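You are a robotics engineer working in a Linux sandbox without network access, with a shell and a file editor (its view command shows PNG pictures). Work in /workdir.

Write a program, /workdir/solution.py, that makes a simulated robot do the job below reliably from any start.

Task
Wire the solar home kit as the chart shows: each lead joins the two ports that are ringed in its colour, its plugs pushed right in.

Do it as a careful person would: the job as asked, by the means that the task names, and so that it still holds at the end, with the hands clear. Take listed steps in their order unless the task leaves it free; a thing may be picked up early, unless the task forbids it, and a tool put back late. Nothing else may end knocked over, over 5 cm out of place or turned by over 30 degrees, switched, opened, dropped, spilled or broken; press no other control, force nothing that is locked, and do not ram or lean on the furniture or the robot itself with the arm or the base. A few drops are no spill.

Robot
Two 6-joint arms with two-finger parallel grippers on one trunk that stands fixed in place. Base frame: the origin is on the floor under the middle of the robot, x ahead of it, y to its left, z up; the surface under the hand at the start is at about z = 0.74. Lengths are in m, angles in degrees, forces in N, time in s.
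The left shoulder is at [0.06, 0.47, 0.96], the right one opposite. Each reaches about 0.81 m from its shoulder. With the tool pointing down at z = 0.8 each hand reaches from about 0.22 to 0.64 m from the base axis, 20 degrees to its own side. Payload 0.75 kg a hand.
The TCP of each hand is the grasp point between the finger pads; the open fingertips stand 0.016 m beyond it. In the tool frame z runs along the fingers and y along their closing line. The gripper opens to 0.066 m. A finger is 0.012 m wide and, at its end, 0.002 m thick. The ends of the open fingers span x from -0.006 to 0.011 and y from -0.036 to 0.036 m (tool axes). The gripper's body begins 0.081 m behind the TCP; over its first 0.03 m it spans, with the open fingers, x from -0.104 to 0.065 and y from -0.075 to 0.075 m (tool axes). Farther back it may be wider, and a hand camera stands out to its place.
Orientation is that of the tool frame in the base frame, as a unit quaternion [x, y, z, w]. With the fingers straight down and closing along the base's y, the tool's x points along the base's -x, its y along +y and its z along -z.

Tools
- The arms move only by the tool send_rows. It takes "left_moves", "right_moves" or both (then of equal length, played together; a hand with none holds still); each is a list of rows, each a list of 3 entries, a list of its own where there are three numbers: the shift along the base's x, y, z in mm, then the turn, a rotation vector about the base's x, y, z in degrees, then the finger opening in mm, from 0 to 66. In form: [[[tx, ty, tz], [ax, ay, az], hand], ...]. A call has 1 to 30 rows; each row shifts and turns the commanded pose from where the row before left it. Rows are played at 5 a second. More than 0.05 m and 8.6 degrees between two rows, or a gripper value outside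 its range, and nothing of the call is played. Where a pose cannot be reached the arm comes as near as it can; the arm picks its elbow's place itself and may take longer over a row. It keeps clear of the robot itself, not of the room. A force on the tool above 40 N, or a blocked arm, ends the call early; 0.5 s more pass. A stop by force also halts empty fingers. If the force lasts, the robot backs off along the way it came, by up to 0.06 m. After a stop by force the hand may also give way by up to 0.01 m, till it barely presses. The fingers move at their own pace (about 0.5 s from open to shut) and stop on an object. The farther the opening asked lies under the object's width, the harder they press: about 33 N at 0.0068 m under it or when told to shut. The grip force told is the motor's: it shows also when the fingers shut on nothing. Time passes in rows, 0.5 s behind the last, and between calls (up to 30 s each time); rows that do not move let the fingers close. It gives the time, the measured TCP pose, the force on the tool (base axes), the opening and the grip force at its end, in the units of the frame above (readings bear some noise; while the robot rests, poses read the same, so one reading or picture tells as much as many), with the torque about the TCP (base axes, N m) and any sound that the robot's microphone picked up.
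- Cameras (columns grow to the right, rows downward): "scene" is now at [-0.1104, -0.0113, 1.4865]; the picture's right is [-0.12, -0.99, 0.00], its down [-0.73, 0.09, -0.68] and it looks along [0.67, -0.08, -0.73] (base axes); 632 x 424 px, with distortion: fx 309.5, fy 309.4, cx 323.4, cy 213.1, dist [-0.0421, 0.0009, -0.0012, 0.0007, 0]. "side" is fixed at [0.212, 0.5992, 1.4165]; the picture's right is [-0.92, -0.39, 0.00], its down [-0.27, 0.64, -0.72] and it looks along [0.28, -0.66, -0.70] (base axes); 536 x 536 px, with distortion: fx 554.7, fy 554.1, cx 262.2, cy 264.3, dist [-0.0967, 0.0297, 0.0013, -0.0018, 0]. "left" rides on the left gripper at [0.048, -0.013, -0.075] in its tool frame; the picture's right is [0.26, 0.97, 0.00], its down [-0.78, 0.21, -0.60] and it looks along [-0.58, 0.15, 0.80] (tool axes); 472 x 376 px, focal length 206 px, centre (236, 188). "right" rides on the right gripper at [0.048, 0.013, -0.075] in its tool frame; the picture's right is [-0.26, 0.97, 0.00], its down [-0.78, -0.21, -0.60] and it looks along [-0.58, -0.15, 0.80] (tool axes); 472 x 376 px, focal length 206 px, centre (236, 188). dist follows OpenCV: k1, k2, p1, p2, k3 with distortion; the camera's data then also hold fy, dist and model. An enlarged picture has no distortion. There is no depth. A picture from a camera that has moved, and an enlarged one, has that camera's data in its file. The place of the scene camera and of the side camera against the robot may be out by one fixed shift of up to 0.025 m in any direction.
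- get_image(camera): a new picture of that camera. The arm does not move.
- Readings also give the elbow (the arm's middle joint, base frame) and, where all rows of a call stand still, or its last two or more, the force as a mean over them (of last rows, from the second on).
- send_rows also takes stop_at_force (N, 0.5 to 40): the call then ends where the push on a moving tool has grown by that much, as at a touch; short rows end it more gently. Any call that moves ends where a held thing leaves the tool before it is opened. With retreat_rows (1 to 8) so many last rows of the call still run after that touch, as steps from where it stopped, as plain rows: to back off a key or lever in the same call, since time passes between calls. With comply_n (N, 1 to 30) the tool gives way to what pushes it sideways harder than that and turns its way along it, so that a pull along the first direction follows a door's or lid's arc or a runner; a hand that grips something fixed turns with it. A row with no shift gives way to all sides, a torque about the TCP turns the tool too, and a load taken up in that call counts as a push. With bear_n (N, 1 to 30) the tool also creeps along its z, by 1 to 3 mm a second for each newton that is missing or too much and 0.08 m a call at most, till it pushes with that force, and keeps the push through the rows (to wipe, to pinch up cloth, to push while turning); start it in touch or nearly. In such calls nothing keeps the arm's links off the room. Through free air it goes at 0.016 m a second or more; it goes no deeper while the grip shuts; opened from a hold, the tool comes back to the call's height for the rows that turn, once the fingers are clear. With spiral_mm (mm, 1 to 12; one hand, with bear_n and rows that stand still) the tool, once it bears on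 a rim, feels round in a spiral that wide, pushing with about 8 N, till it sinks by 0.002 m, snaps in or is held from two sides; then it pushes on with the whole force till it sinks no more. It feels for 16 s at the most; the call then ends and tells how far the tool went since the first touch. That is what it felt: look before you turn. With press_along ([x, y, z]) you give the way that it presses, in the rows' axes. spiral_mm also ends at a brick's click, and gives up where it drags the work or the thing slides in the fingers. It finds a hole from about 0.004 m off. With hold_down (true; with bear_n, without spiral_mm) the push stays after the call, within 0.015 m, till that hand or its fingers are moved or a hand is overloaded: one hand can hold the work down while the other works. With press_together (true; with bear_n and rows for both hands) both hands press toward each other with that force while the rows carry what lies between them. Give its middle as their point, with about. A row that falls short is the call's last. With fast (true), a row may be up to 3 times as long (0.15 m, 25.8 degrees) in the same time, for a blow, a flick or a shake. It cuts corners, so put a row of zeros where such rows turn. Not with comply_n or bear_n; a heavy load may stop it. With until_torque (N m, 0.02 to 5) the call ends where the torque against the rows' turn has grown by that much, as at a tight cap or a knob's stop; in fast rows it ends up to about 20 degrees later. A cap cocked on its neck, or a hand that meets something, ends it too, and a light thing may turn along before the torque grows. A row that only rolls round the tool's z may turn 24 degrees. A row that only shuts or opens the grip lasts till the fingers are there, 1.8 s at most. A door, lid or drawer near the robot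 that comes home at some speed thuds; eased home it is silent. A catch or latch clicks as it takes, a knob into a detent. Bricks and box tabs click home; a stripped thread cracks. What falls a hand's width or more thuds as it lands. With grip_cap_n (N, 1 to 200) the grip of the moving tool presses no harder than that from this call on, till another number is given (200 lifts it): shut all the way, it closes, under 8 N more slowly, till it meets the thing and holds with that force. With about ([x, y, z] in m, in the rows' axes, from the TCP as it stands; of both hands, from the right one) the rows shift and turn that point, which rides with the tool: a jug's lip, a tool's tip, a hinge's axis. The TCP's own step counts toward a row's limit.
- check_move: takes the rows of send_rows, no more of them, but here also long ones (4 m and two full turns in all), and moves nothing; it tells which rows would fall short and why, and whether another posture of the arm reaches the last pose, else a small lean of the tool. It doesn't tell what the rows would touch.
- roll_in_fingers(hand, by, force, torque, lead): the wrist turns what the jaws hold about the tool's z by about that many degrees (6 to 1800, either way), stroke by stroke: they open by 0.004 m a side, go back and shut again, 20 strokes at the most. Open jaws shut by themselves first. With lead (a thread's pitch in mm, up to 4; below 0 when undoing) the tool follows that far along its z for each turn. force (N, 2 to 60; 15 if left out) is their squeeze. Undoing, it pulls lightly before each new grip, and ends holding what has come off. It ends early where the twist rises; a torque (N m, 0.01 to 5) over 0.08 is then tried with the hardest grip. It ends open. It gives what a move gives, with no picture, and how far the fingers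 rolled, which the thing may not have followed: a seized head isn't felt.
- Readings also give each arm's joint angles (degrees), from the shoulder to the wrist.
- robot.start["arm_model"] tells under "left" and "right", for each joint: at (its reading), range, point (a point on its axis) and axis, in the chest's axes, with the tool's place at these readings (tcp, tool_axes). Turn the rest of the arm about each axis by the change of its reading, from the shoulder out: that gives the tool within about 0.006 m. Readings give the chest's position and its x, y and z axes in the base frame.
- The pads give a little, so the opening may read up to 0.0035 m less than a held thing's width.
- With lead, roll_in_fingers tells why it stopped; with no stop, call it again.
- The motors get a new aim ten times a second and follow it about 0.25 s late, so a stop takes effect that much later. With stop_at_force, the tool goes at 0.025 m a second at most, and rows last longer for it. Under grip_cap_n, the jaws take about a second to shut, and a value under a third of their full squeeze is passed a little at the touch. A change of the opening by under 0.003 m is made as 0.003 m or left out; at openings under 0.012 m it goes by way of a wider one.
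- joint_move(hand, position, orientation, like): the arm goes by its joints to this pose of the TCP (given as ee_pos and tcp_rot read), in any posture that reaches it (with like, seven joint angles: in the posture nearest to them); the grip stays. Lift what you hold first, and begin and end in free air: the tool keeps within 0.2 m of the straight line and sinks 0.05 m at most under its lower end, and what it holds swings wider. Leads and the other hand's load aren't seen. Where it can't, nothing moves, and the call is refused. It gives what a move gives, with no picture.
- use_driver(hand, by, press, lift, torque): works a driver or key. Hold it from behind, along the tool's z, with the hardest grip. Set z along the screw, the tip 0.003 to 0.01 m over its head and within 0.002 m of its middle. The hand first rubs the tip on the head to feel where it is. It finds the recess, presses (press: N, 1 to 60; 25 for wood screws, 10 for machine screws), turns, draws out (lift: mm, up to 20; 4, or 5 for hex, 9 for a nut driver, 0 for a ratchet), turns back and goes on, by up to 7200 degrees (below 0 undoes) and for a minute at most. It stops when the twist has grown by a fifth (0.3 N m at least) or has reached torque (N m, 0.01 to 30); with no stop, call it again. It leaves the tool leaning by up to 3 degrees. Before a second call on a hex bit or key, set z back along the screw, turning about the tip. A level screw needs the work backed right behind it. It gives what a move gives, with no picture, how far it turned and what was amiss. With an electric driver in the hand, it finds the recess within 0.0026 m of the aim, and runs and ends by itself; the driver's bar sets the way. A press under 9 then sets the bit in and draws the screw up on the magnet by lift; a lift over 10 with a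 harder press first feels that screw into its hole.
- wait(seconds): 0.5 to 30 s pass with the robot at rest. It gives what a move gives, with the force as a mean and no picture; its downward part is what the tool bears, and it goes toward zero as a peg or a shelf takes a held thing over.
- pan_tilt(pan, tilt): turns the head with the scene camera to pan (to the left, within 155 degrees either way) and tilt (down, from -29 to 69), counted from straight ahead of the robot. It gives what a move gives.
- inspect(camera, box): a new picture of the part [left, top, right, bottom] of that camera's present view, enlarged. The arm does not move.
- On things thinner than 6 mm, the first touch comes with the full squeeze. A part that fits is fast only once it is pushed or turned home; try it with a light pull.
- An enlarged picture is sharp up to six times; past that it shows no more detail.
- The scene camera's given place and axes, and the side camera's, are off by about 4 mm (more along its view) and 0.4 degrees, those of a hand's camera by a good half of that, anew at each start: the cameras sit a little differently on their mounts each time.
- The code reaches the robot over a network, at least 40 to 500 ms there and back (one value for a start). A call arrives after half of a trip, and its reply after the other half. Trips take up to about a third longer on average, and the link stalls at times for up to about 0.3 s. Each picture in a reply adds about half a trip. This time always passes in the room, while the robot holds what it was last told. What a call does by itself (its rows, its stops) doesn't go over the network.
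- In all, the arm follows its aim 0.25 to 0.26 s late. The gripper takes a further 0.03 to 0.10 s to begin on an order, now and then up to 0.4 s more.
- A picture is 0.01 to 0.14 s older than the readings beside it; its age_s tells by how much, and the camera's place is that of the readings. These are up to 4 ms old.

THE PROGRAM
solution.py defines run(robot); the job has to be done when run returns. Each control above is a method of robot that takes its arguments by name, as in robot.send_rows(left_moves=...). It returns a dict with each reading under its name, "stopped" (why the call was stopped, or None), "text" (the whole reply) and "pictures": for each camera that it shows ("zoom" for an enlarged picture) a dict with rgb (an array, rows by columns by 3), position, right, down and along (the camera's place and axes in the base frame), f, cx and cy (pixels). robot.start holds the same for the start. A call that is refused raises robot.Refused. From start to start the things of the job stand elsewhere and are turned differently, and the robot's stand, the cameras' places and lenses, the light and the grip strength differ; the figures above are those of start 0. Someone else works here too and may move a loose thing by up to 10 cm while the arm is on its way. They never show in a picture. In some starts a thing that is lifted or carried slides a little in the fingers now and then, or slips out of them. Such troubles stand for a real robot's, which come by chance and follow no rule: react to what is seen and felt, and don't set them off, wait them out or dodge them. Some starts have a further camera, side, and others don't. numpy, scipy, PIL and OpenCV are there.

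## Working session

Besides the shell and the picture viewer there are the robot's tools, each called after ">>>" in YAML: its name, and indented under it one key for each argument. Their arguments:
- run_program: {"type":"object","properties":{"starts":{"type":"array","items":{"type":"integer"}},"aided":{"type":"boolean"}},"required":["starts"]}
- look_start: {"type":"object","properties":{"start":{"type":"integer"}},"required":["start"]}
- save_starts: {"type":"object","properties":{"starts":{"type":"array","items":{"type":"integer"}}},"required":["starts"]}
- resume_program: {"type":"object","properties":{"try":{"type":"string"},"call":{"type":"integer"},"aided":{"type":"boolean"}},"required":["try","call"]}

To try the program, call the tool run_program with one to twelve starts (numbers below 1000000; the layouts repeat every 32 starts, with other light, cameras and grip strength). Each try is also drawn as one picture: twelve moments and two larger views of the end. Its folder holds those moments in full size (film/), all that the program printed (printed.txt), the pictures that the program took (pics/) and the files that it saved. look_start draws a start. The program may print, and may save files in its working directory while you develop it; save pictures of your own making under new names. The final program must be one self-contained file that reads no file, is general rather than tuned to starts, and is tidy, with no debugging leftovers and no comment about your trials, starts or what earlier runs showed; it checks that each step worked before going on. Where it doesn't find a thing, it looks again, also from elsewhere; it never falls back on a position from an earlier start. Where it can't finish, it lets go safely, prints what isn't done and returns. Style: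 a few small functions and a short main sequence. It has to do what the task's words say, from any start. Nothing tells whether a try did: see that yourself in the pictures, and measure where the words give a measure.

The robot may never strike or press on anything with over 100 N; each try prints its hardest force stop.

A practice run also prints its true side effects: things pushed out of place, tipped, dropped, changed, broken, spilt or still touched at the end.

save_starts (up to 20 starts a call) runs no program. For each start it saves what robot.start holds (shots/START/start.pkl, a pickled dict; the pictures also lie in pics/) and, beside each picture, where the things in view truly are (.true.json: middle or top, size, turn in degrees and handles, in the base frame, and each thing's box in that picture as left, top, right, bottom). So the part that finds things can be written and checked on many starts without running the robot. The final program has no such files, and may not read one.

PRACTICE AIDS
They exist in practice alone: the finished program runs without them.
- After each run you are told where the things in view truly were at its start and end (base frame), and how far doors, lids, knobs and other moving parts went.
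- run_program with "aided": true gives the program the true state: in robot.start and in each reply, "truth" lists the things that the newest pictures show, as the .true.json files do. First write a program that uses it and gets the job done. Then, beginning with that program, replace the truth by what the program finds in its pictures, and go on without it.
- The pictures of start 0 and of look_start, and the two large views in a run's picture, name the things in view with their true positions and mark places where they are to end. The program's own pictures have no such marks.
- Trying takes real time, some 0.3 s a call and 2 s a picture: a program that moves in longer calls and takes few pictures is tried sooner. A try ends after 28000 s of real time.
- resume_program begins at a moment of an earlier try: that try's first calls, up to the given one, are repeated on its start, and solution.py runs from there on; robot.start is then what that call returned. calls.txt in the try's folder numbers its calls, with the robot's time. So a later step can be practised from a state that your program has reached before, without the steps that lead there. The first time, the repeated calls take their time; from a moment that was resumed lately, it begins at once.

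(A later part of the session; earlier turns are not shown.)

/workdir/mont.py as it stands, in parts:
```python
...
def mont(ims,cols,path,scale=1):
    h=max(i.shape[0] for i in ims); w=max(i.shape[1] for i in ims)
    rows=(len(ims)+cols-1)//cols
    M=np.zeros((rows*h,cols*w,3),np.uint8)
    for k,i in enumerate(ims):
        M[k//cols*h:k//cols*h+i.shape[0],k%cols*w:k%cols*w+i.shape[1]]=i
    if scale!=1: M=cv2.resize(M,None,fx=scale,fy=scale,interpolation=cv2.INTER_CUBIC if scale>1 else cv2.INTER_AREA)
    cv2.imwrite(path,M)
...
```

```bash
cd /workdir && cat summ.py mont.py crop.py expbase.py; ls; ls runs
```

```text
import sys,re
for d in sys.argv[1:]:
    print('==',d); cur=None
    def out():
        if cur: print(cur['job'],'| plug',cur['plug'],'dn',cur['dn'],'op',cur['op'],'| piv',cur['piv'],'held',min(cur['hs'] or [0]),'port',min(cur['ps'] or [0]),'gaps',cur['gaps'],cur['last'],'| push',cur['push'],*cur['x'])
    for l in open(d+'/dev.txt'):
        l=l.rstrip()
        if l.startswith('JOB'):
            out(); cur=dict(job=l[4:].replace("'",'').replace('(','').replace(')','').replace(',',''),plug=[],dn=0,op='',piv=0,hs=[],ps=[],gaps=0,last='',push=[],x=[])
        elif l.startswith('errors'): print(l)
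        elif cur is None: continue
        elif '_plug ' in l: cur['plug'].append(float(re.search(r'seen=(\S+)',l)[1]))
        elif '_held ' in l:
            cur['hs'].append(float(re.search(r'seen=(\S+)',l)[1]))
            if not cur['push']: cur['piv']=round(cur['piv']+float(re.search(r'at=\[(.*?)\]',l)[1].split()[4]),1)
        elif '_port ' in l: cur['ps'].append(float(re.search(r'seen=(\S+)',l)[1]))
        elif l.startswith('  down'): cur['dn']+=1
        elif l.startswith('  shut'): cur['op']=l.split()[1]
        elif l.startswith('  gap'): cur['gaps']+=1; cur['last']=','.join(re.search(r'\[(.*?)\]',l)[1].split()[1:3])
        elif l.startswith('  push'):
            w=l.split(); e='%s:%s%s'%(w[1],re.search(r'\[(.*?)\]',l)[1].split()[0],'!' if l.endswith('True') else '')
            if w[1]=='0': cur['push'].append(e)
            else: cur['push'][-1]=e
        elif l.startswith(('TROUBLE','STOP','NB')): cur['x'].append(l[:90])
    out()
import sys,cv2,numpy as np
def mont(ims,cols,path,scale=1):
    h=max(i.shape[0] for i in ims); w=max(i.shape[1] for i in ims)
    rows=(len(ims)+cols-1)//cols
    M=np.zeros((rows*h,cols*w,3),np.uint8)
    for k,i in enumerate(ims):
        M[k//cols*h:k//cols*h+i.shape[0],k%cols*w:k%cols*w+i.shape[1]]=i
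    if scale!=1: M=cv2.resize(M,None,fx=scale,fy=scale,interpolation=cv2.INTER_CUBIC if scale>1 else cv2.INTER_AREA)
    cv2.imwrite(path,M)
if __name__=='__main__':
    out=sys.argv[1]; cols=int(sys.argv[2]); sc=float(sys.argv[3])
    ims=[]
    for p in sys.argv[4:]:
        i=cv2.imread(p); cv2.putText(i,p.split('/')[-1][:-4],(3,12),0,.45,(255,0,255),1); ims.append(i)
    mont(ims,cols,out,sc)
import sys,pickle,cv2,numpy as np
from mont import mont
out,cols,sc=sys.argv[1],int(sys.argv[2]),float(sys.argv[3]); x0,y0,x1,y1=map(int,sys.argv[4].split(',')); ims=[]
for f in sys.argv[5:]:
    d=pickle.load(open(f,'rb')); im=(255*(d['rgb'][y0:y1,x0:x1,::-1]/255)**.6).astype(np.uint8)
    im=cv2.resize(im,None,fx=sc,fy=sc,interpolation=cv2.INTER_CUBIC); cv2.putText(im,f.split('/')[-1][:-4],(3,12),0,.45,(255,0,255),1); ims.append(im)
mont(ims,cols,out)
import types
def st(h,tag):
    log(tag,'t',h.reply['time_s'],'F',h.read('contact_force'),'M',h.read('moment'),'op',h.read('opening'),h.read('grasp_force'),'stop',h.reply['stopped'],[l for l in h.reply['text'].split('\n') if not l.startswith(('left','right','chest','head','time'))])
def revive(robot,run,start,side):
    h=Hand(types.SimpleNamespace(start=pickle.load(open(f'/workdir/shots/{start}/start.pkl','rb'))),side); h.robot=robot; h.reply=robot.start
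    h.errors,h.mount,h.lag,h.drift,h.aim,held,port=pickle.load(open(f'/workdir/runs/{run}/state.pkl','rb')); h.opening=0
    return h,held,port
def both(h,c,held,port,tag=''):
    held,view=sight_held(h,c,held,.002); port=sight_port(h,c,port,.003,view)
    e=unscrew(inv(port)@h.pose@held@frame((BODY/2+PIN,0,0))); log('   vis',tag,fmt(e)); return held,port,e
__pycache__
arm.py
build.sh
cal1.py
cal2.py
core.py
crop.py
dbg.py
dev.py
devlib.py
dims.py
exp.py
expbase.py
id2.pkl
job.py
job_norun.py
kin.py
mont.py
mosaics.pkl
pics
runs
shots
solution.py
st.py
start0
summ.py
t0.py
t1.py
t2.py
t3.py
t4.py
t5.py
t6.py
t7.py
t8.py
t9.py
v
v1_dev.py
vis.py
003_start3
004_start0
005_start0
006_start0
007_start11
007_start13
007_start14
007_start18
007_start21
007_start24
007_start25
007_start26
007_start3
008_start0
008_start33
009_start0
010_start0
010_start13
010_start14
011_start0
011_start13
011_start14
012_start0
013_start0
014_start0
015_start0
016_start0
017_start0
```

```bash
cd /workdir && cat exp.py; python3 -c "
import pickle,numpy as np
np.set_printoptions(precision=2,suppress=True,linewidth=200)
d=pickle.load(open('id2.pkl','rb')); print(type(d), len(d))
if isinstance(d,dict): print(d.keys())
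A,Q,F,tag=d if not isinstance(d,dict) else [d[k] for k in ('A','Q','F','tag')]
tag=np.array(tag); print({t:(tag==t).sum() for t in set(tag)})
m=np.where(tag=='rand')[0]
for i in m[:40]: print(A[i]-A[i-1], Q[i]-Q[i-1], A[i]-Q[i])
"
```

```text
def run(robot):
    h=Hand(robot,'left'); park(Hand(robot,'right')); h.move(frame((.44,.05,.82))@pointing(20)); D=[]; rng=np.random.default_rng(0)
    def rec(tag):
        D.append((tag,h.aim.copy(),h.joints,np.array(h.read('ee_pos')),np.array(h.read('tcp_rot')),np.r_[h.read('contact_force'),h.read('moment')]))
    rec('0'); a0=h.aim.copy()
    for sg,n in ((1,30),(-1,45),(1,30)):
        for k in range(n):
            h.send([h.aim+sg*np.array([.04,.08,-.06,.05,.05,.05])]*2); rec('ramp')
    for k in range(90):
        h.send([a0+rng.uniform(-1,1,6)*[.6,1.6,1,.7,.7,.7]]*2); rec('rand')
        if k%10==0:
            h.send([h.aim]*5); rec('still')
    pickle.dump((robot.start,D),open('id.pkl','wb')); print(h.reply['text']); p=robot.get_image(camera='left')['pictures']['left']; print({k:v for k,v in p.items() if k!='rgb'})
<class 'tuple'> 4
{np.str_('rand'): np.int64(90), np.str_('0'): np.int64(1), np.str_('still'): np.int64(9), np.str_('ramp'): np.int64(105)}
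[-0.44 -1.94 -0.02 -1.43 -0.31 -0.17] [-0.1 -0.1 -0.1 -1.  -0.1 -0.2] [-0.23 -0.96 -1.37 -0.05  0.56 -0.04]
[-0.04  1.47  1.01  1.29  0.   -1.27] [-0.2  0.   1.   1.  -0.2 -1.1] [-0.07  0.61 -1.26  0.24  0.76 -0.21]
[ 0.3  -2.23  0.37 -1.06  0.07  0.75] [ 0.  -0.9  0.1 -0.6  0.2  0.3] [ 0.23 -0.72 -0.99 -0.22  0.63  0.24]
[-0.67  1.25 -1.4  -0.07 -0.27  0.15] [-0.6  0.  -0.8  0.  -0.2  0. ] [ 0.16  0.53 -1.59 -0.3   0.56  0.39]
[ 0.38 -0.12  1.94  1.2   0.02  0.  ] [ 0.4  0.   1.4  0.7 -0.1  0.1] [ 0.14  0.4  -1.06  0.2   0.68  0.3 ]
[ 0.09  0.02 -1.72 -0.36 -0.22 -0.48] [ 0.   0.  -0.8 -0.2 -0.6 -0.2] [ 0.23  0.42 -1.98  0.04  1.06  0.02]
[-0.24  1.6   1.6  -0.51  0.06  0.02] [ 0.   0.9  0.9 -0.5  0.1  0.1] [-0.01  1.12 -1.28  0.03  1.02 -0.06]
[ 0.13 -1.77 -1.08  0.75 -0.48  0.42] [ 0.  -0.1 -0.8  0.7 -0.4  0.3] [ 0.12 -0.54 -1.57  0.08  0.94  0.06]
[-0.61  1.58  0.79 -0.91  0.91 -0.79] [-0.5  0.3  0.  -0.4  0.8 -1. ] [ 0.01  0.74 -0.78 -0.43  1.05  0.27]
[ 0.3  -2.18 -0.67  0.78 -0.9  -0.01] [ 0.3 -0.3 -0.5  0.2 -0.4  0.2] [ 0.01 -1.14 -0.95  0.14  0.54  0.06]
[ 0.08  0.15 -0.72 -0.3   0.1   0.87] [ 0.  -0.1 -0.1 -0.1 -0.2  0.9] [ 0.09 -0.89 -1.57 -0.06  0.84  0.03]
[-0.25  2.38  0.55 -0.66  0.46  0.36] [ 0.   0.8  0.3 -1.   0.2  0.8] [-0.16  0.69 -1.22  0.28  1.1  -0.42]
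[ 0.29  0.04  0.27  0.45 -0.01  0.1 ] [0.  0.  0.  0.4 0.2 0. ] [ 0.13  0.73 -0.95  0.33  0.89 -0.32]
[ 0.61 -1.58  0.52  0.1  -0.13 -0.29] [ 0.7  0.   0.3  0.4  0.  -0.6] [ 0.04 -0.85 -0.73  0.03  0.76 -0.01]
[-0.64  0.88 -0.09  0.61 -0.58 -0.08] [-0.3  0.   0.   0.3 -0.2  0. ] [-0.3   0.03 -0.83  0.33  0.38 -0.09]
[ 0.62  0.75 -1.39 -0.1   1.21  0.32] [ 0.2  0.  -0.3  0.   0.3  0.2] [ 0.12  0.77 -1.92  0.24  1.29  0.03]
[-0.93  0.02  1.75 -0.06 -0.7  -1.01] [-0.9  0.   1.   0.1 -0.4 -1. ] [ 0.08  0.79 -1.17  0.08  0.99  0.01]
[ 0.78 -0.16 -1.25 -0.4  -0.05  0.98] [ 0.9  0.  -0.6 -0.4  0.1  1.2] [-0.03  0.63 -1.82  0.08  0.84 -0.21]
[-0.91 -0.61  0.7  -0.71  0.39 -1.28] [-0.9  0.   0.2 -0.8  0.  -1. ] [-0.05  0.02 -1.32  0.17  1.23 -0.49]
[ 0.86 -0.7   0.63  0.05  0.17  0.07] [ 0.7  0.   0.4  0.   0.4 -0.4] [ 0.11 -0.68 -1.09  0.22  1.   -0.02]
[-0.5  -0.26  0.07  0.69 -0.82  0.24] [-0.2 -0.1  0.1  0.6 -0.3  0. ] [-0.18 -0.85 -1.12  0.32  0.48  0.22]
[ 0.65 -0.65 -1.68 -0.38  0.46  0.44] [ 0.5 -0.8 -0.8  0.   0.   0.6] [ 0.07 -0.7  -2.   -0.07  0.94  0.06]
[-0.09  1.07  0.33  0.17  0.32  0.1 ] [ 0.   0.  -0.1  0.   0.  -0.1] [-0.02  0.37 -1.57  0.11  1.27  0.26]
[ 0.18 -0.61  0.53  0.25  0.04 -0.67] [ 0.   0.   0.4  0.   0.1 -0.3] [ 0.16 -0.24 -1.45  0.36  1.21 -0.11]
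[-0.66  1.73 -1.02  0.32 -0.61  0.96] [-0.3  0.5 -0.4  0.2 -0.1  1.2] [-0.21  0.99 -2.06  0.48  0.7  -0.35]
[-0.48 -1.74  0.07 -0.24 -0.2  -0.18] [-0.6  0.  -0.1  0.2 -0.4 -0.7] [-0.08 -0.76 -1.89  0.04  0.9   0.17]
[ 1.12 -0.76  1.57 -0.83  0.15 -0.38] [ 1.  -0.9  1.2 -0.6 -0.1  0. ] [ 0.04 -0.62 -1.52 -0.19  1.15 -0.21]
[-0.55  2.72 -0.18  0.35 -0.16  0.61] [-0.3  0.9  0.  -0.1  0.   0.6] [-0.21  1.2  -1.7   0.26  1.   -0.21]
[ 0.47 -1.49 -0.86  0.96  0.06 -0.95] [ 0.1  0.   0.   0.8 -0.3 -0.9] [ 0.16 -0.29 -2.56  0.42  1.36 -0.26]
[-0.    0.97  0.65 -0.05  0.85  0.79] [0.1 0.  0.  0.2 0.6 0.4] [ 0.06  0.68 -1.91  0.17  1.62  0.13]
[-0.02 -1.81 -1.05 -0.4  -0.3  -0.81] [ 0.  -0.2 -1.1 -0.2  0.3 -0.7] [ 0.04 -0.93 -1.87 -0.03  1.02  0.02]
[-0.56  2.12  0.84 -0.13 -0.73  0.5 ] [-0.4  0.1  0.4 -0.2 -0.6  0.4] [-0.12  1.09 -1.33  0.04  0.89  0.12]
[ 0.15 -2.63  0.84 -0.01 -0.26  0.35] [ 0.  -0.7  0.6  0.1 -0.2  0.1] [ 0.03 -0.84 -1.09 -0.07  0.83  0.37]
[ 0.55  1.6  -1.32 -0.54  0.93 -0.81] [ 0.4  0.  -0.7 -0.4  0.6 -0.5] [ 0.18  0.76 -1.71 -0.21  1.16  0.06]
[-0.48  0.04  1.29 -0.16 -0.24  0.77] [-0.2  0.   0.4 -0.4  0.   0.7] [-0.1   0.8  -0.83  0.03  0.92  0.13]
[-0.48 -0.69 -1.8   0.92 -0.58 -0.49] [-0.6  0.  -0.9  0.8 -0.6 -0.3] [ 0.02  0.12 -1.72  0.15  0.94 -0.06]
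[ 0.84  0.27  1.7   0.06  1.16 -0.37] [ 0.8  0.   0.7  0.   1.  -0.4] [ 0.05  0.39 -0.73  0.2   1.1  -0.04]
[-0.96 -1.29 -0.09 -0.18 -0.59  0.05] [-1.   0.   0.2  0.  -0.5 -0.3] [ 0.09 -0.9  -1.01  0.02  1.02  0.31]
[ 0.72  0.79 -0.32 -0.24  0.02  0.88] [0.6 0.  0.  0.  0.  0.8] [ 0.21 -0.11 -1.33 -0.23  1.03  0.39]
[-0.7   0.83 -1.03  0.49 -0.03  0.28] [-0.5  0.  -0.8  0.2  0.1  0.5] [ 0.02  0.73 -1.56  0.06  0.9   0.17]
```

```bash
cd /workdir && python3 summ.py runs/016_start0; grep -v '_held\|_port\|_plug\|_box\|_fingers' runs/016_start0/dev.txt | sed -n 1,110p
```

```text
== runs/016_start0
errors [ 1.4  0.3  0.2 -4.6 -1.1 -1.1 -9.4 -6.5 -0.7] 1.431119311034443
errors [  0.5   0.4  -0.4  -2.   -2.    1.8 -16.6  -3.4  -1.3] 1.0660332508062464
white -1 right 20 0 0 t 56.5 | plug [1.0, 1.0, 1.0] dn 1 op 0.0148 | piv -0.1 held 0.78 port 0.46 gaps 7 2.3,0. | push ['24:9.6!'] STOP stopped in row 2 (right hand): the arm was blocked; the commanded pose is now the mea
white 1 right 30 0 0 t 106.2 | plug [1.0, 1.0, 1.0] dn 2 op 0.015 | piv 1.7 held 0.58 port 0.46 gaps 5 0.5,0. | push ['18:10.1!']
blue -1 right 20 0 0 t 150.8 | plug [1.0, 1.0, 1.0] dn 1 op 0.0117 | piv -1.1 held 0.78 port 0.4 gaps 5 -0.3,0.1 | push ['21:9.6!']
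blue 1 left 30 0 0 t 34.0 | plug [0.97, 1.0, 0.99] dn 1 op 0.0117 | piv -0.4 held 0.72 port 0.36 gaps 6 0.,-0.1 | push ['15:10.5!']
yellow 1 left 20 0 0 t 242.7 | plug [0.99, 1.0, 1.0] dn 1 op 0.0117 | piv -0.5 held 0.72 port 0.45 gaps 4 0.2,0.1 | push ['18:10.2!']
yellow -1 left 20 0 0 t 285.2 | plug [1.0, 1.0, 1.0] dn 1 op 0.0117 | piv 0.5 held 0.53 port 0.39 gaps 19 0.4,-0.2 | push ['12:-0.6', '12:0.7', '15:8.5!']
green -1 right 20 0 0 t 196.5 | plug [1.0, 0.94, 1.0] dn 1 op 0.0117 | piv -2.5 held 0.85 port 0.53 gaps 4 -0.1,-0.6 | push ['18:10.5!']
green 1 right 30 0 0 t 397.2 | plug [1.0, 1.0, 1.0] dn 2 op 0.0117 | piv -0.1 held 0.83 port 0.38 gaps 4 -0.3,-0.2 | push ['18:10.7!']
red -1 left 20 0 0 t 354.6 | plug [1.0, 1.0, 1.0] dn 2 op 0.0117 | piv 1.1 held 0.69 port 0.35 gaps 11 0.2,-0.1 | push ['12:-0.6', '15:7.4!']
red 1 left 20 0 0 t 495.0 | plug [1.0, 1.0, 1.0] dn 2 op 0.0117 | piv 0.2 held 0.67 port 0.44 gaps 4 0.4,-0.2 | push ['15:10.7!']
errors [ 1.4  0.3  0.2 -4.6 -1.1 -1.1 -9.4 -6.5 -0.7] 1.431119311034443
errors [  0.5   0.4  -0.4  -2.   -2.    1.8 -16.6  -3.4  -1.3] 1.0660332508062464
loose {'yellow': [(np.float64(2.0), 352, 280, 93), (np.float64(2.0), 375, -60, -87)], 'red': [(np.float64(2.0), 283, -107, -90), (np.float64(2.0), 281, 234, 90)], 'blue': [(np.float64(2.0), 380, -152, -93), (np.float64(2.0), 398, 189, 86)], 'green': [(np.float64(2.0), 340, 75, 89), (np.float64(2.0), 340, -267, -90)], 'white': [(np.float64(2.0), 445, -144, -90), (np.float64(2.0), 444, 198, 90)]}
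021_scene
JOB ('white', -1) right 20 0 0 t 56.5
  down [-0.5  0.1 -0.4 -0.4  0.1  0. ] [0.8, 1.1, 2.7]
  shut 0.0148 32.8
  gap 24 [-25.3  -0.   -2.9  -0.2   0.2   0.2]
  gap 14 [-14.3   1.4   0.7   0.1   0.1   0.1]
  gap 7 [-6.2  0.1 -0.8  0.2 -0.2 -0.2]
  gap 3 [-5.7 -1.6 -0.9 -0.2  0.2 -0.1]
  gap 2.5 [-2.4  0.9  1.4 -0.3 -0.   0.3]
  gap 2 [-2.7 -1.  -0.1 -0.1  0.  -0. ]
  gap 2 [-0.7  2.3  0.   0.2 -0.1 -0. ]
  push 0 [-0.2  1.4 -0.7  0.2 -0.   0.1] [2.4, 1.8, -1.0] False
  push 3 [ 0.8  1.7 -0.3  0.2 -0.3  0.3] [-1.0, 3.6, 0.2] False
  push 6 [ 2.7  0.6 -0.4 -0.2 -0.3  0.7] [-3.4, 5.2, 1.8] False
  push 9 [ 2.8  0.8 -0.3 -0.1 -0.1  0.5] [-4.9, 7.5, 2.3] False
  push 12 [ 4.2  0.5 -0.3  0.  -0.1  0.2] [-4.1, 11.1, -1.6] False
  push 15 [ 4.1  0.9 -0.3  0.1 -0.1  0.3] [-5.5, 13.6, -3.6] False
  push 18 [ 4.8  0.7 -0.3  0.  -0.1  0.4] [-7.3, 16.0, -2.6] False
  push 21 [ 4.8  0.8 -0.3 -0.1 -0.1  0.9] [-12.0, 15.6, -7.5] False
STOP stopped in row 2 (right hand): the arm was blocked; the commanded pose is now the measured one
  push 24 [ 9.6 -0.1  0.7  0.4 -0.2 -0.2] [-1.5, -2.1, -1.3] True
loose {'yellow': [(np.float64(2.0), 352, 280, 93), (np.float64(1.5), 375, -61, -87)], 'red': [(np.float64(2.0), 283, -107, -90), (np.float64(2.0), 281, 234, 90)], 'blue': [(np.float64(2.0), 398, 189, 86), (np.float64(2.0), 380, -152, -93)], 'green': [(np.float64(2.0), 340, -267, -90), (np.float64(2.0), 340, 75, 89)], 'white': [(np.float64(2.0), 403, 53, 63)]}
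041_scene
JOB ('white', 1) right 30 0 0 t 106.2
  down [-1.7 -0.5 -1.8 -0.1  0.3 -0.2] [-5.4, -9.2, 3.7]
  down [-1.8 -0.5 -0.5 -0.  -0.4  0.1] [-1.7, -4.4, 11.6]
  shut 0.015 32.9
  gap 24 [-26.1   0.4   0.1   0.2   2.3  -0.3]
  gap 14 [-12.9   2.9   1.4  -0.1   0.3   0.1]
  gap 7 [-7.8 -1.6 -1.4 -0.1  0.5 -0.3]
  gap 3 [-4.3  0.7 -0.3  0.1 -0.   0. ]
  gap 2.5 [-3.4  0.5  0.  -0.1 -0.1 -0. ]
  push 0 [-2.1 -0.3 -0.  -0.2  0.1  0.1] [-5.2, -5.8, 1.1] False
  push 3 [ 0.9 -2.9  0.4 -0.2  0.1 -0.2] [-6.7, -4.2, 2.2] False
  push 6 [ 1.6 -1.7  0.5 -0.   0.2 -0.5] [-16.4, -10.3, 4.4] False
  push 9 [ 1.7 -1.1 -0.1  0.1  0.3 -0.6] [-14.9, -5.7, 4.5] False
  push 12 [ 1.9 -1.2  0.1  0.1  0.2 -0.6] [-22.0, -8.6, 5.6] False
  push 15 [ 5.8  1.1  0.8  0.1 -0.3  1. ] [-14.6, -2.2, -0.8] False
  push 18 [10.1  1.4  0.2  0.1 -0.7  0.8] [-18.3, -1.6, -1.6] True
loose {'yellow': [(np.float64(2.0), 352, 280, 93), (np.float64(2.0), 375, -60, -86)], 'red': [(np.float64(2.0), 283, -107, -90), (np.float64(2.0), 281, 234, 90)], 'blue': [(np.float64(2.0), 382, -148, -90), (np.float64(2.0), 398, 191, 83)], 'green': [(np.float64(2.0), 340, -267, -90), (np.float64(2.0), 340, 75, 89)], 'white': []}
057_scene
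JOB ('blue', -1) right 20 0 0 t 150.8
  down [-1.3 -0.2  0.4  0.2 -0.2  0.1] [-0.6, -0.5, 1.8]
  shut 0.0117 33.0
  gap 24 [-24.1   1.2  -0.1   0.2   0.1  -0.1]
  gap 14 [-14.9   0.5   0.1   0.1   0.2  -0.2]
  gap 7 [-8.  -0.5  0.6 -0.1 -1.9  0. ]
  gap 3 [-2.5  0.4  1.1  0.2 -0.3  0.4]
  gap 2.5 [-3.  -0.3  0.1 -0.3  0.3  0. ]
  push 0 [-2.5  0.4 -0.2  0.   0.2 -0.3] [-2.2, -3.0, 1.8] False
  push 3 [ 0.3  0.6  0.   0.4 -0.3 -0.2] [0.2, 3.9, 2.5] False
  push 6 [ 1.2  1.1  0.9  0.3 -0.2  0.4] [-5.4, 0.9, -0.2] False
  push 9 [ 3.1  1.6  1.5  0.4 -0.3  0.3] [-10.2, 1.1, -1.4] False
  push 12 [ 4.2  1.5  0.9 -0.1 -0.3  0.2] [-14.9, -1.5, 0.3] False
  push 15 [ 5.   1.1  0.5 -0.1 -0.3  0.3] [-14.1, 1.8, 0.1] False
  push 18 [ 6.3  1.5  0.8 -0.1 -0.2  0.2] [-20.7, -1.1, -0.3] False
  push 21 [ 9.6  2.   0.7  0.1 -0.4  0.6] [-16.0, 7.2, -3.0] True
loose {'yellow': [(np.float64(2.0), 352, 280, 93), (np.float64(2.0), 375, -60, -87)], 'red': [(np.float64(2.0), 283, -107, -90), (np.float64(2.0), 281, 234, 90)], 'blue': [(np.float64(2.0), 397, 174, 82)], 'green': [(np.float64(2.0), 340, 75, 89), (np.float64(2.0), 340, -267, -90)], 'white': []}
073_scene
JOB ('blue', 1) left 30 0 0 t 34.0
  down [ 0.2  0.8 -0.3 -0.3  0.1  0.1] [0.6, -1.8, 1.8]
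  shut 0.0117 33.4
  gap 24 [-24.1  -0.6   1.6  -0.3  -0.5   0.5]
  gap 14 [-14.6   0.7   0.1   0.3  -0.6  -0.3]
  gap 7 [-8.1 -0.6 -0.5 -0.2 -0.5 -0.5]
  gap 3 [-2.8  1.1 -0.3 -0.2  0.3  0.5]
  gap 2.5 [-2.4 -0.9  0.7  0.1 -0.6 -0.2]
  gap 2 [-2.4  0.  -0.1  0.1  0.4  0.4]
  push 0 [-2.3 -0.3 -0.   0.   0.3  0.3] [-3.0, 3.8, 2.3] False
  push 3 [ 0.6  0.4 -0.3 -0.1 -0.6  0. ] [-0.8, -4.9, 5.1] False
  push 6 [ 2.3  0.5  0.2 -0.1 -0.2 -0.4] [-9.6, 6.3, 0.9] False
  push 9 [ 4.1 -0.   0.2 -0.2 -0.  -0.3] [-13.5, 8.2, 2.3] False
  push 12 [ 5.8 -0.2 -0.3  0.1  0.2  0.6] [-20.1, 9.1, 3.4] False
  push 15 [10.5  1.   0.2 -0.1 -0.1  0.1] [-15.0, 1.9, 0.0] True
loose {'yellow': [(np.float64(2.0), 352, 280, 93), (np.float64(1.6), 375, -60, -86)], 'red': [(np.float64(2.0), 283, -107, -90), (np.float64(2.0), 281, 234, 90)], 'blue': [], 'green': [(np.float64(2.0), 340, 75, 88), (np.float64(2.0), 340, -267, -90)], 'white': []}
091_scene
JOB ('yellow', 1) left 20 0 0 t 242.7
  down [ 0.3 -0.5 -0.1  0.5  0.   0.1] [1.2, -1.2, 2.7]
  shut 0.0117 33.0
  gap 24 [-23.2   0.9  -1.   -0.   -0.6   0.5]
  gap 14 [-14.7  -1.4  -0.1   0.   -0.2  -0.8]
  gap 7 [-7.6 -0.8 -0.3  0.   0.   0. ]
  gap 3 [-2.9  0.2  0.1  0.3  0.3  0.1]
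  push 0 [-1.  -2.5  1.  -0.6 -0.2  0.2] [2.2, -0.1, 1.7] False
  push 3 [ 1.2 -0.8  0.6 -0.5 -0.2  0.3] [-3.5, -0.6, 5.7] False
  push 6 [ 1.6 -0.8  0.5 -0.1 -0.1 -0.6] [-7.8, -3.7, 7.0] False
  push 9 [ 3.1 -0.7  0.9 -0.2 -0.2 -0.3] [-9.2, -2.8, 4.5] False
  push 12 [ 5.  -0.7  0.7 -0.2 -0.1 -0.4] [-11.6, -4.2, 3.2] False
  push 15 [ 5.5 -0.6  0.4  0.1 -0.1 -0.2] [-15.7, -5.7, 2.4] False
  push 18 [10.2 -0.9  0.6 -0.1 -0.2  0.2] [-12.5, -8.2, 0.5] True
loose {'yellow': [(np.float64(2.0), 376, -40, -86)], 'red': [(np.float64(2.0), 283, -107, -90), (np.float64(2.0), 281, 234, 90)], 'blue': [], 'green': [(np.float64(2.0), 340, -267, -90), (np.float64(2.0), 340, 75, 88)], 'white': []}
105_scene
JOB ('yellow', -1) left 20 0 0 t 285.2
  down [-0.5  0.4 -0.8  0.  -0.1  0.1] [-4.4, 6.1, 2.3]
  shut 0.0117 33.0
  gap 24 [-23.9  -0.5  -1.9  -0.2   8.9  -0.2]
  gap 14 [-14.5   1.5  -2.1   0.3  -0.5  -0. ]
  gap 7 [-8.3 -0.9  1.6 -0.2 -0.6  0. ]
  gap 3 [-3.1 -0.4  0.6  0.1  0.4  0. ]
  gap 2.5 [-2.5  0.8 -0.8  0.2  0.   0. ]
  gap 2 [-0.8 -2.1  2.1 -0.8 -0.4 -0.1]
  gap 2 [-1.8  0.   1.9 -0.  -0.4 -0. ]
  push 0 [-3.4  0.3 -3.8  0.8  0.6 -0.4] [-3.1, 3.1, 1.1] False
  push 3 [-0.9  2.3 -3.5  0.4  0.4  0.5] [0.4, -3.5, 0.7] False
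  push 6 [-0.7  1.9 -3.4  0.4  0.4  0.3] [-9.2, 4.7, -0.2] False
  push 9 [-0.7  1.6 -3.4  0.1  0.4  0.6] [-8.5, -1.5, 2.0] False
  push 12 [-0.6  1.2 -4.1  0.1  0.3  0.3] [-6.8, -5.7, -0.1] False
```

```bash
cd /workdir && cat > t10.py <<'E'
import pickle,numpy as np,cv2
np.set_printoptions(precision=2,suppress=True,linewidth=200)
A,Q,F,tag=pickle.load(open('id2.pkl','rb')); tag=np.array(tag)
for i in np.where(tag=='still')[0]: print('still',Q[i]-Q[i-1],F[i]-F[i-1])
ims=[]
for j in range(6):
    im=np.full((420,560,3),255,np.uint8)
    m=np.where(tag=='rand')[0]
    a=A[m,j]; q=F[m,j]; d=np.sign(A[m,j]-A[m-1,j])
    for x,y,s in zip(a,q,d):
        cv2.circle(im,(int(20+520*(x-a.min())/np.ptp(a)),int(400-380*(y-q.min())/np.ptp(q))),3,(255,0,0) if s>0 else (0,0,255),-1)
    cv2.putText(im,'j%d A range %.2f Q range %.2f'%(j,np.ptp(a),np.ptp(q)),(5,15),0,.5,(0,0,0))
    ims.append(im)
from mont import mont
mont(ims,3,'v/a.png')
m=np.where(tag=='rand')[0]
E=(A-F)[m]; dA=A[m]-A[m-1]
R=E.copy()
for j in range(6):
    X=np.c_[np.ones(len(m)),np.tanh(dA[:,j]*3)]
    R[:,j]=E[:,j]-X@np.linalg.lstsq(X,E[:,j],rcond=None)[0]
print(R.std(0)); print(np.corrcoef(R.T))
print([np.corrcoef(R[1:,j],R[:-1,j])[0,1] for j in range(6)])
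E
python3 t10.py
```

```text
still [ 0.  -0.1 -0.1  0.   0.   0. ] [-0.02 -0.06 -0.05  0.    0.02  0.  ]
still [ 0.   0.  -0.1  0.   0.   0. ] [ 0.02 -0.03 -0.09  0.01  0.02  0.  ]
still [-0.1  0.   0.   0.   0.   0. ] [-0.05 -0.04 -0.02  0.01 -0.   -0.  ]
still [ 0.   0.  -0.1  0.   0.   0. ] [-0.   -0.02 -0.1  -0.    0.01  0.  ]
still [0. 0. 0. 0. 0. 0.] [0.   0.02 0.03 0.   0.01 0.  ]
still [0. 0. 0. 0. 0. 0.] [-0.    0.02  0.    0.   -0.01 -0.  ]
still [ 0.   0.  -0.1  0.   0.   0. ] [ 0.01  0.01 -0.09  0.    0.01  0.  ]
still [ 0.  -0.1  0.  -0.1  0.   0.1] [ 0.01 -0.08 -0.   -0.1  -0.01  0.1 ]
still [ 0.   0.   0.   0.  -0.1  0. ] [ 0.   -0.02  0.02  0.   -0.08  0.  ]
[0.1  0.46 0.32 0.15 0.23 0.21]
[[ 1.    0.13  0.01 -0.34  0.16  0.52]
 [ 0.13  1.   -0.31  0.1   0.23 -0.15]
 [ 0.01 -0.31  1.   -0.41 -0.69  0.34]
 [-0.34  0.1  -0.41  1.    0.36 -0.68]
 [ 0.16  0.23 -0.69  0.36  1.   -0.23]
 [ 0.52 -0.15  0.34 -0.68 -0.23  1.  ]]
[np.float64(0.3147123852778632), np.float64(0.35105729743572317), np.float64(0.5851955516884665), np.float64(0.21228186119437076), np.float64(0.3903118518488209), np.float64(0.345257201250147)]
```

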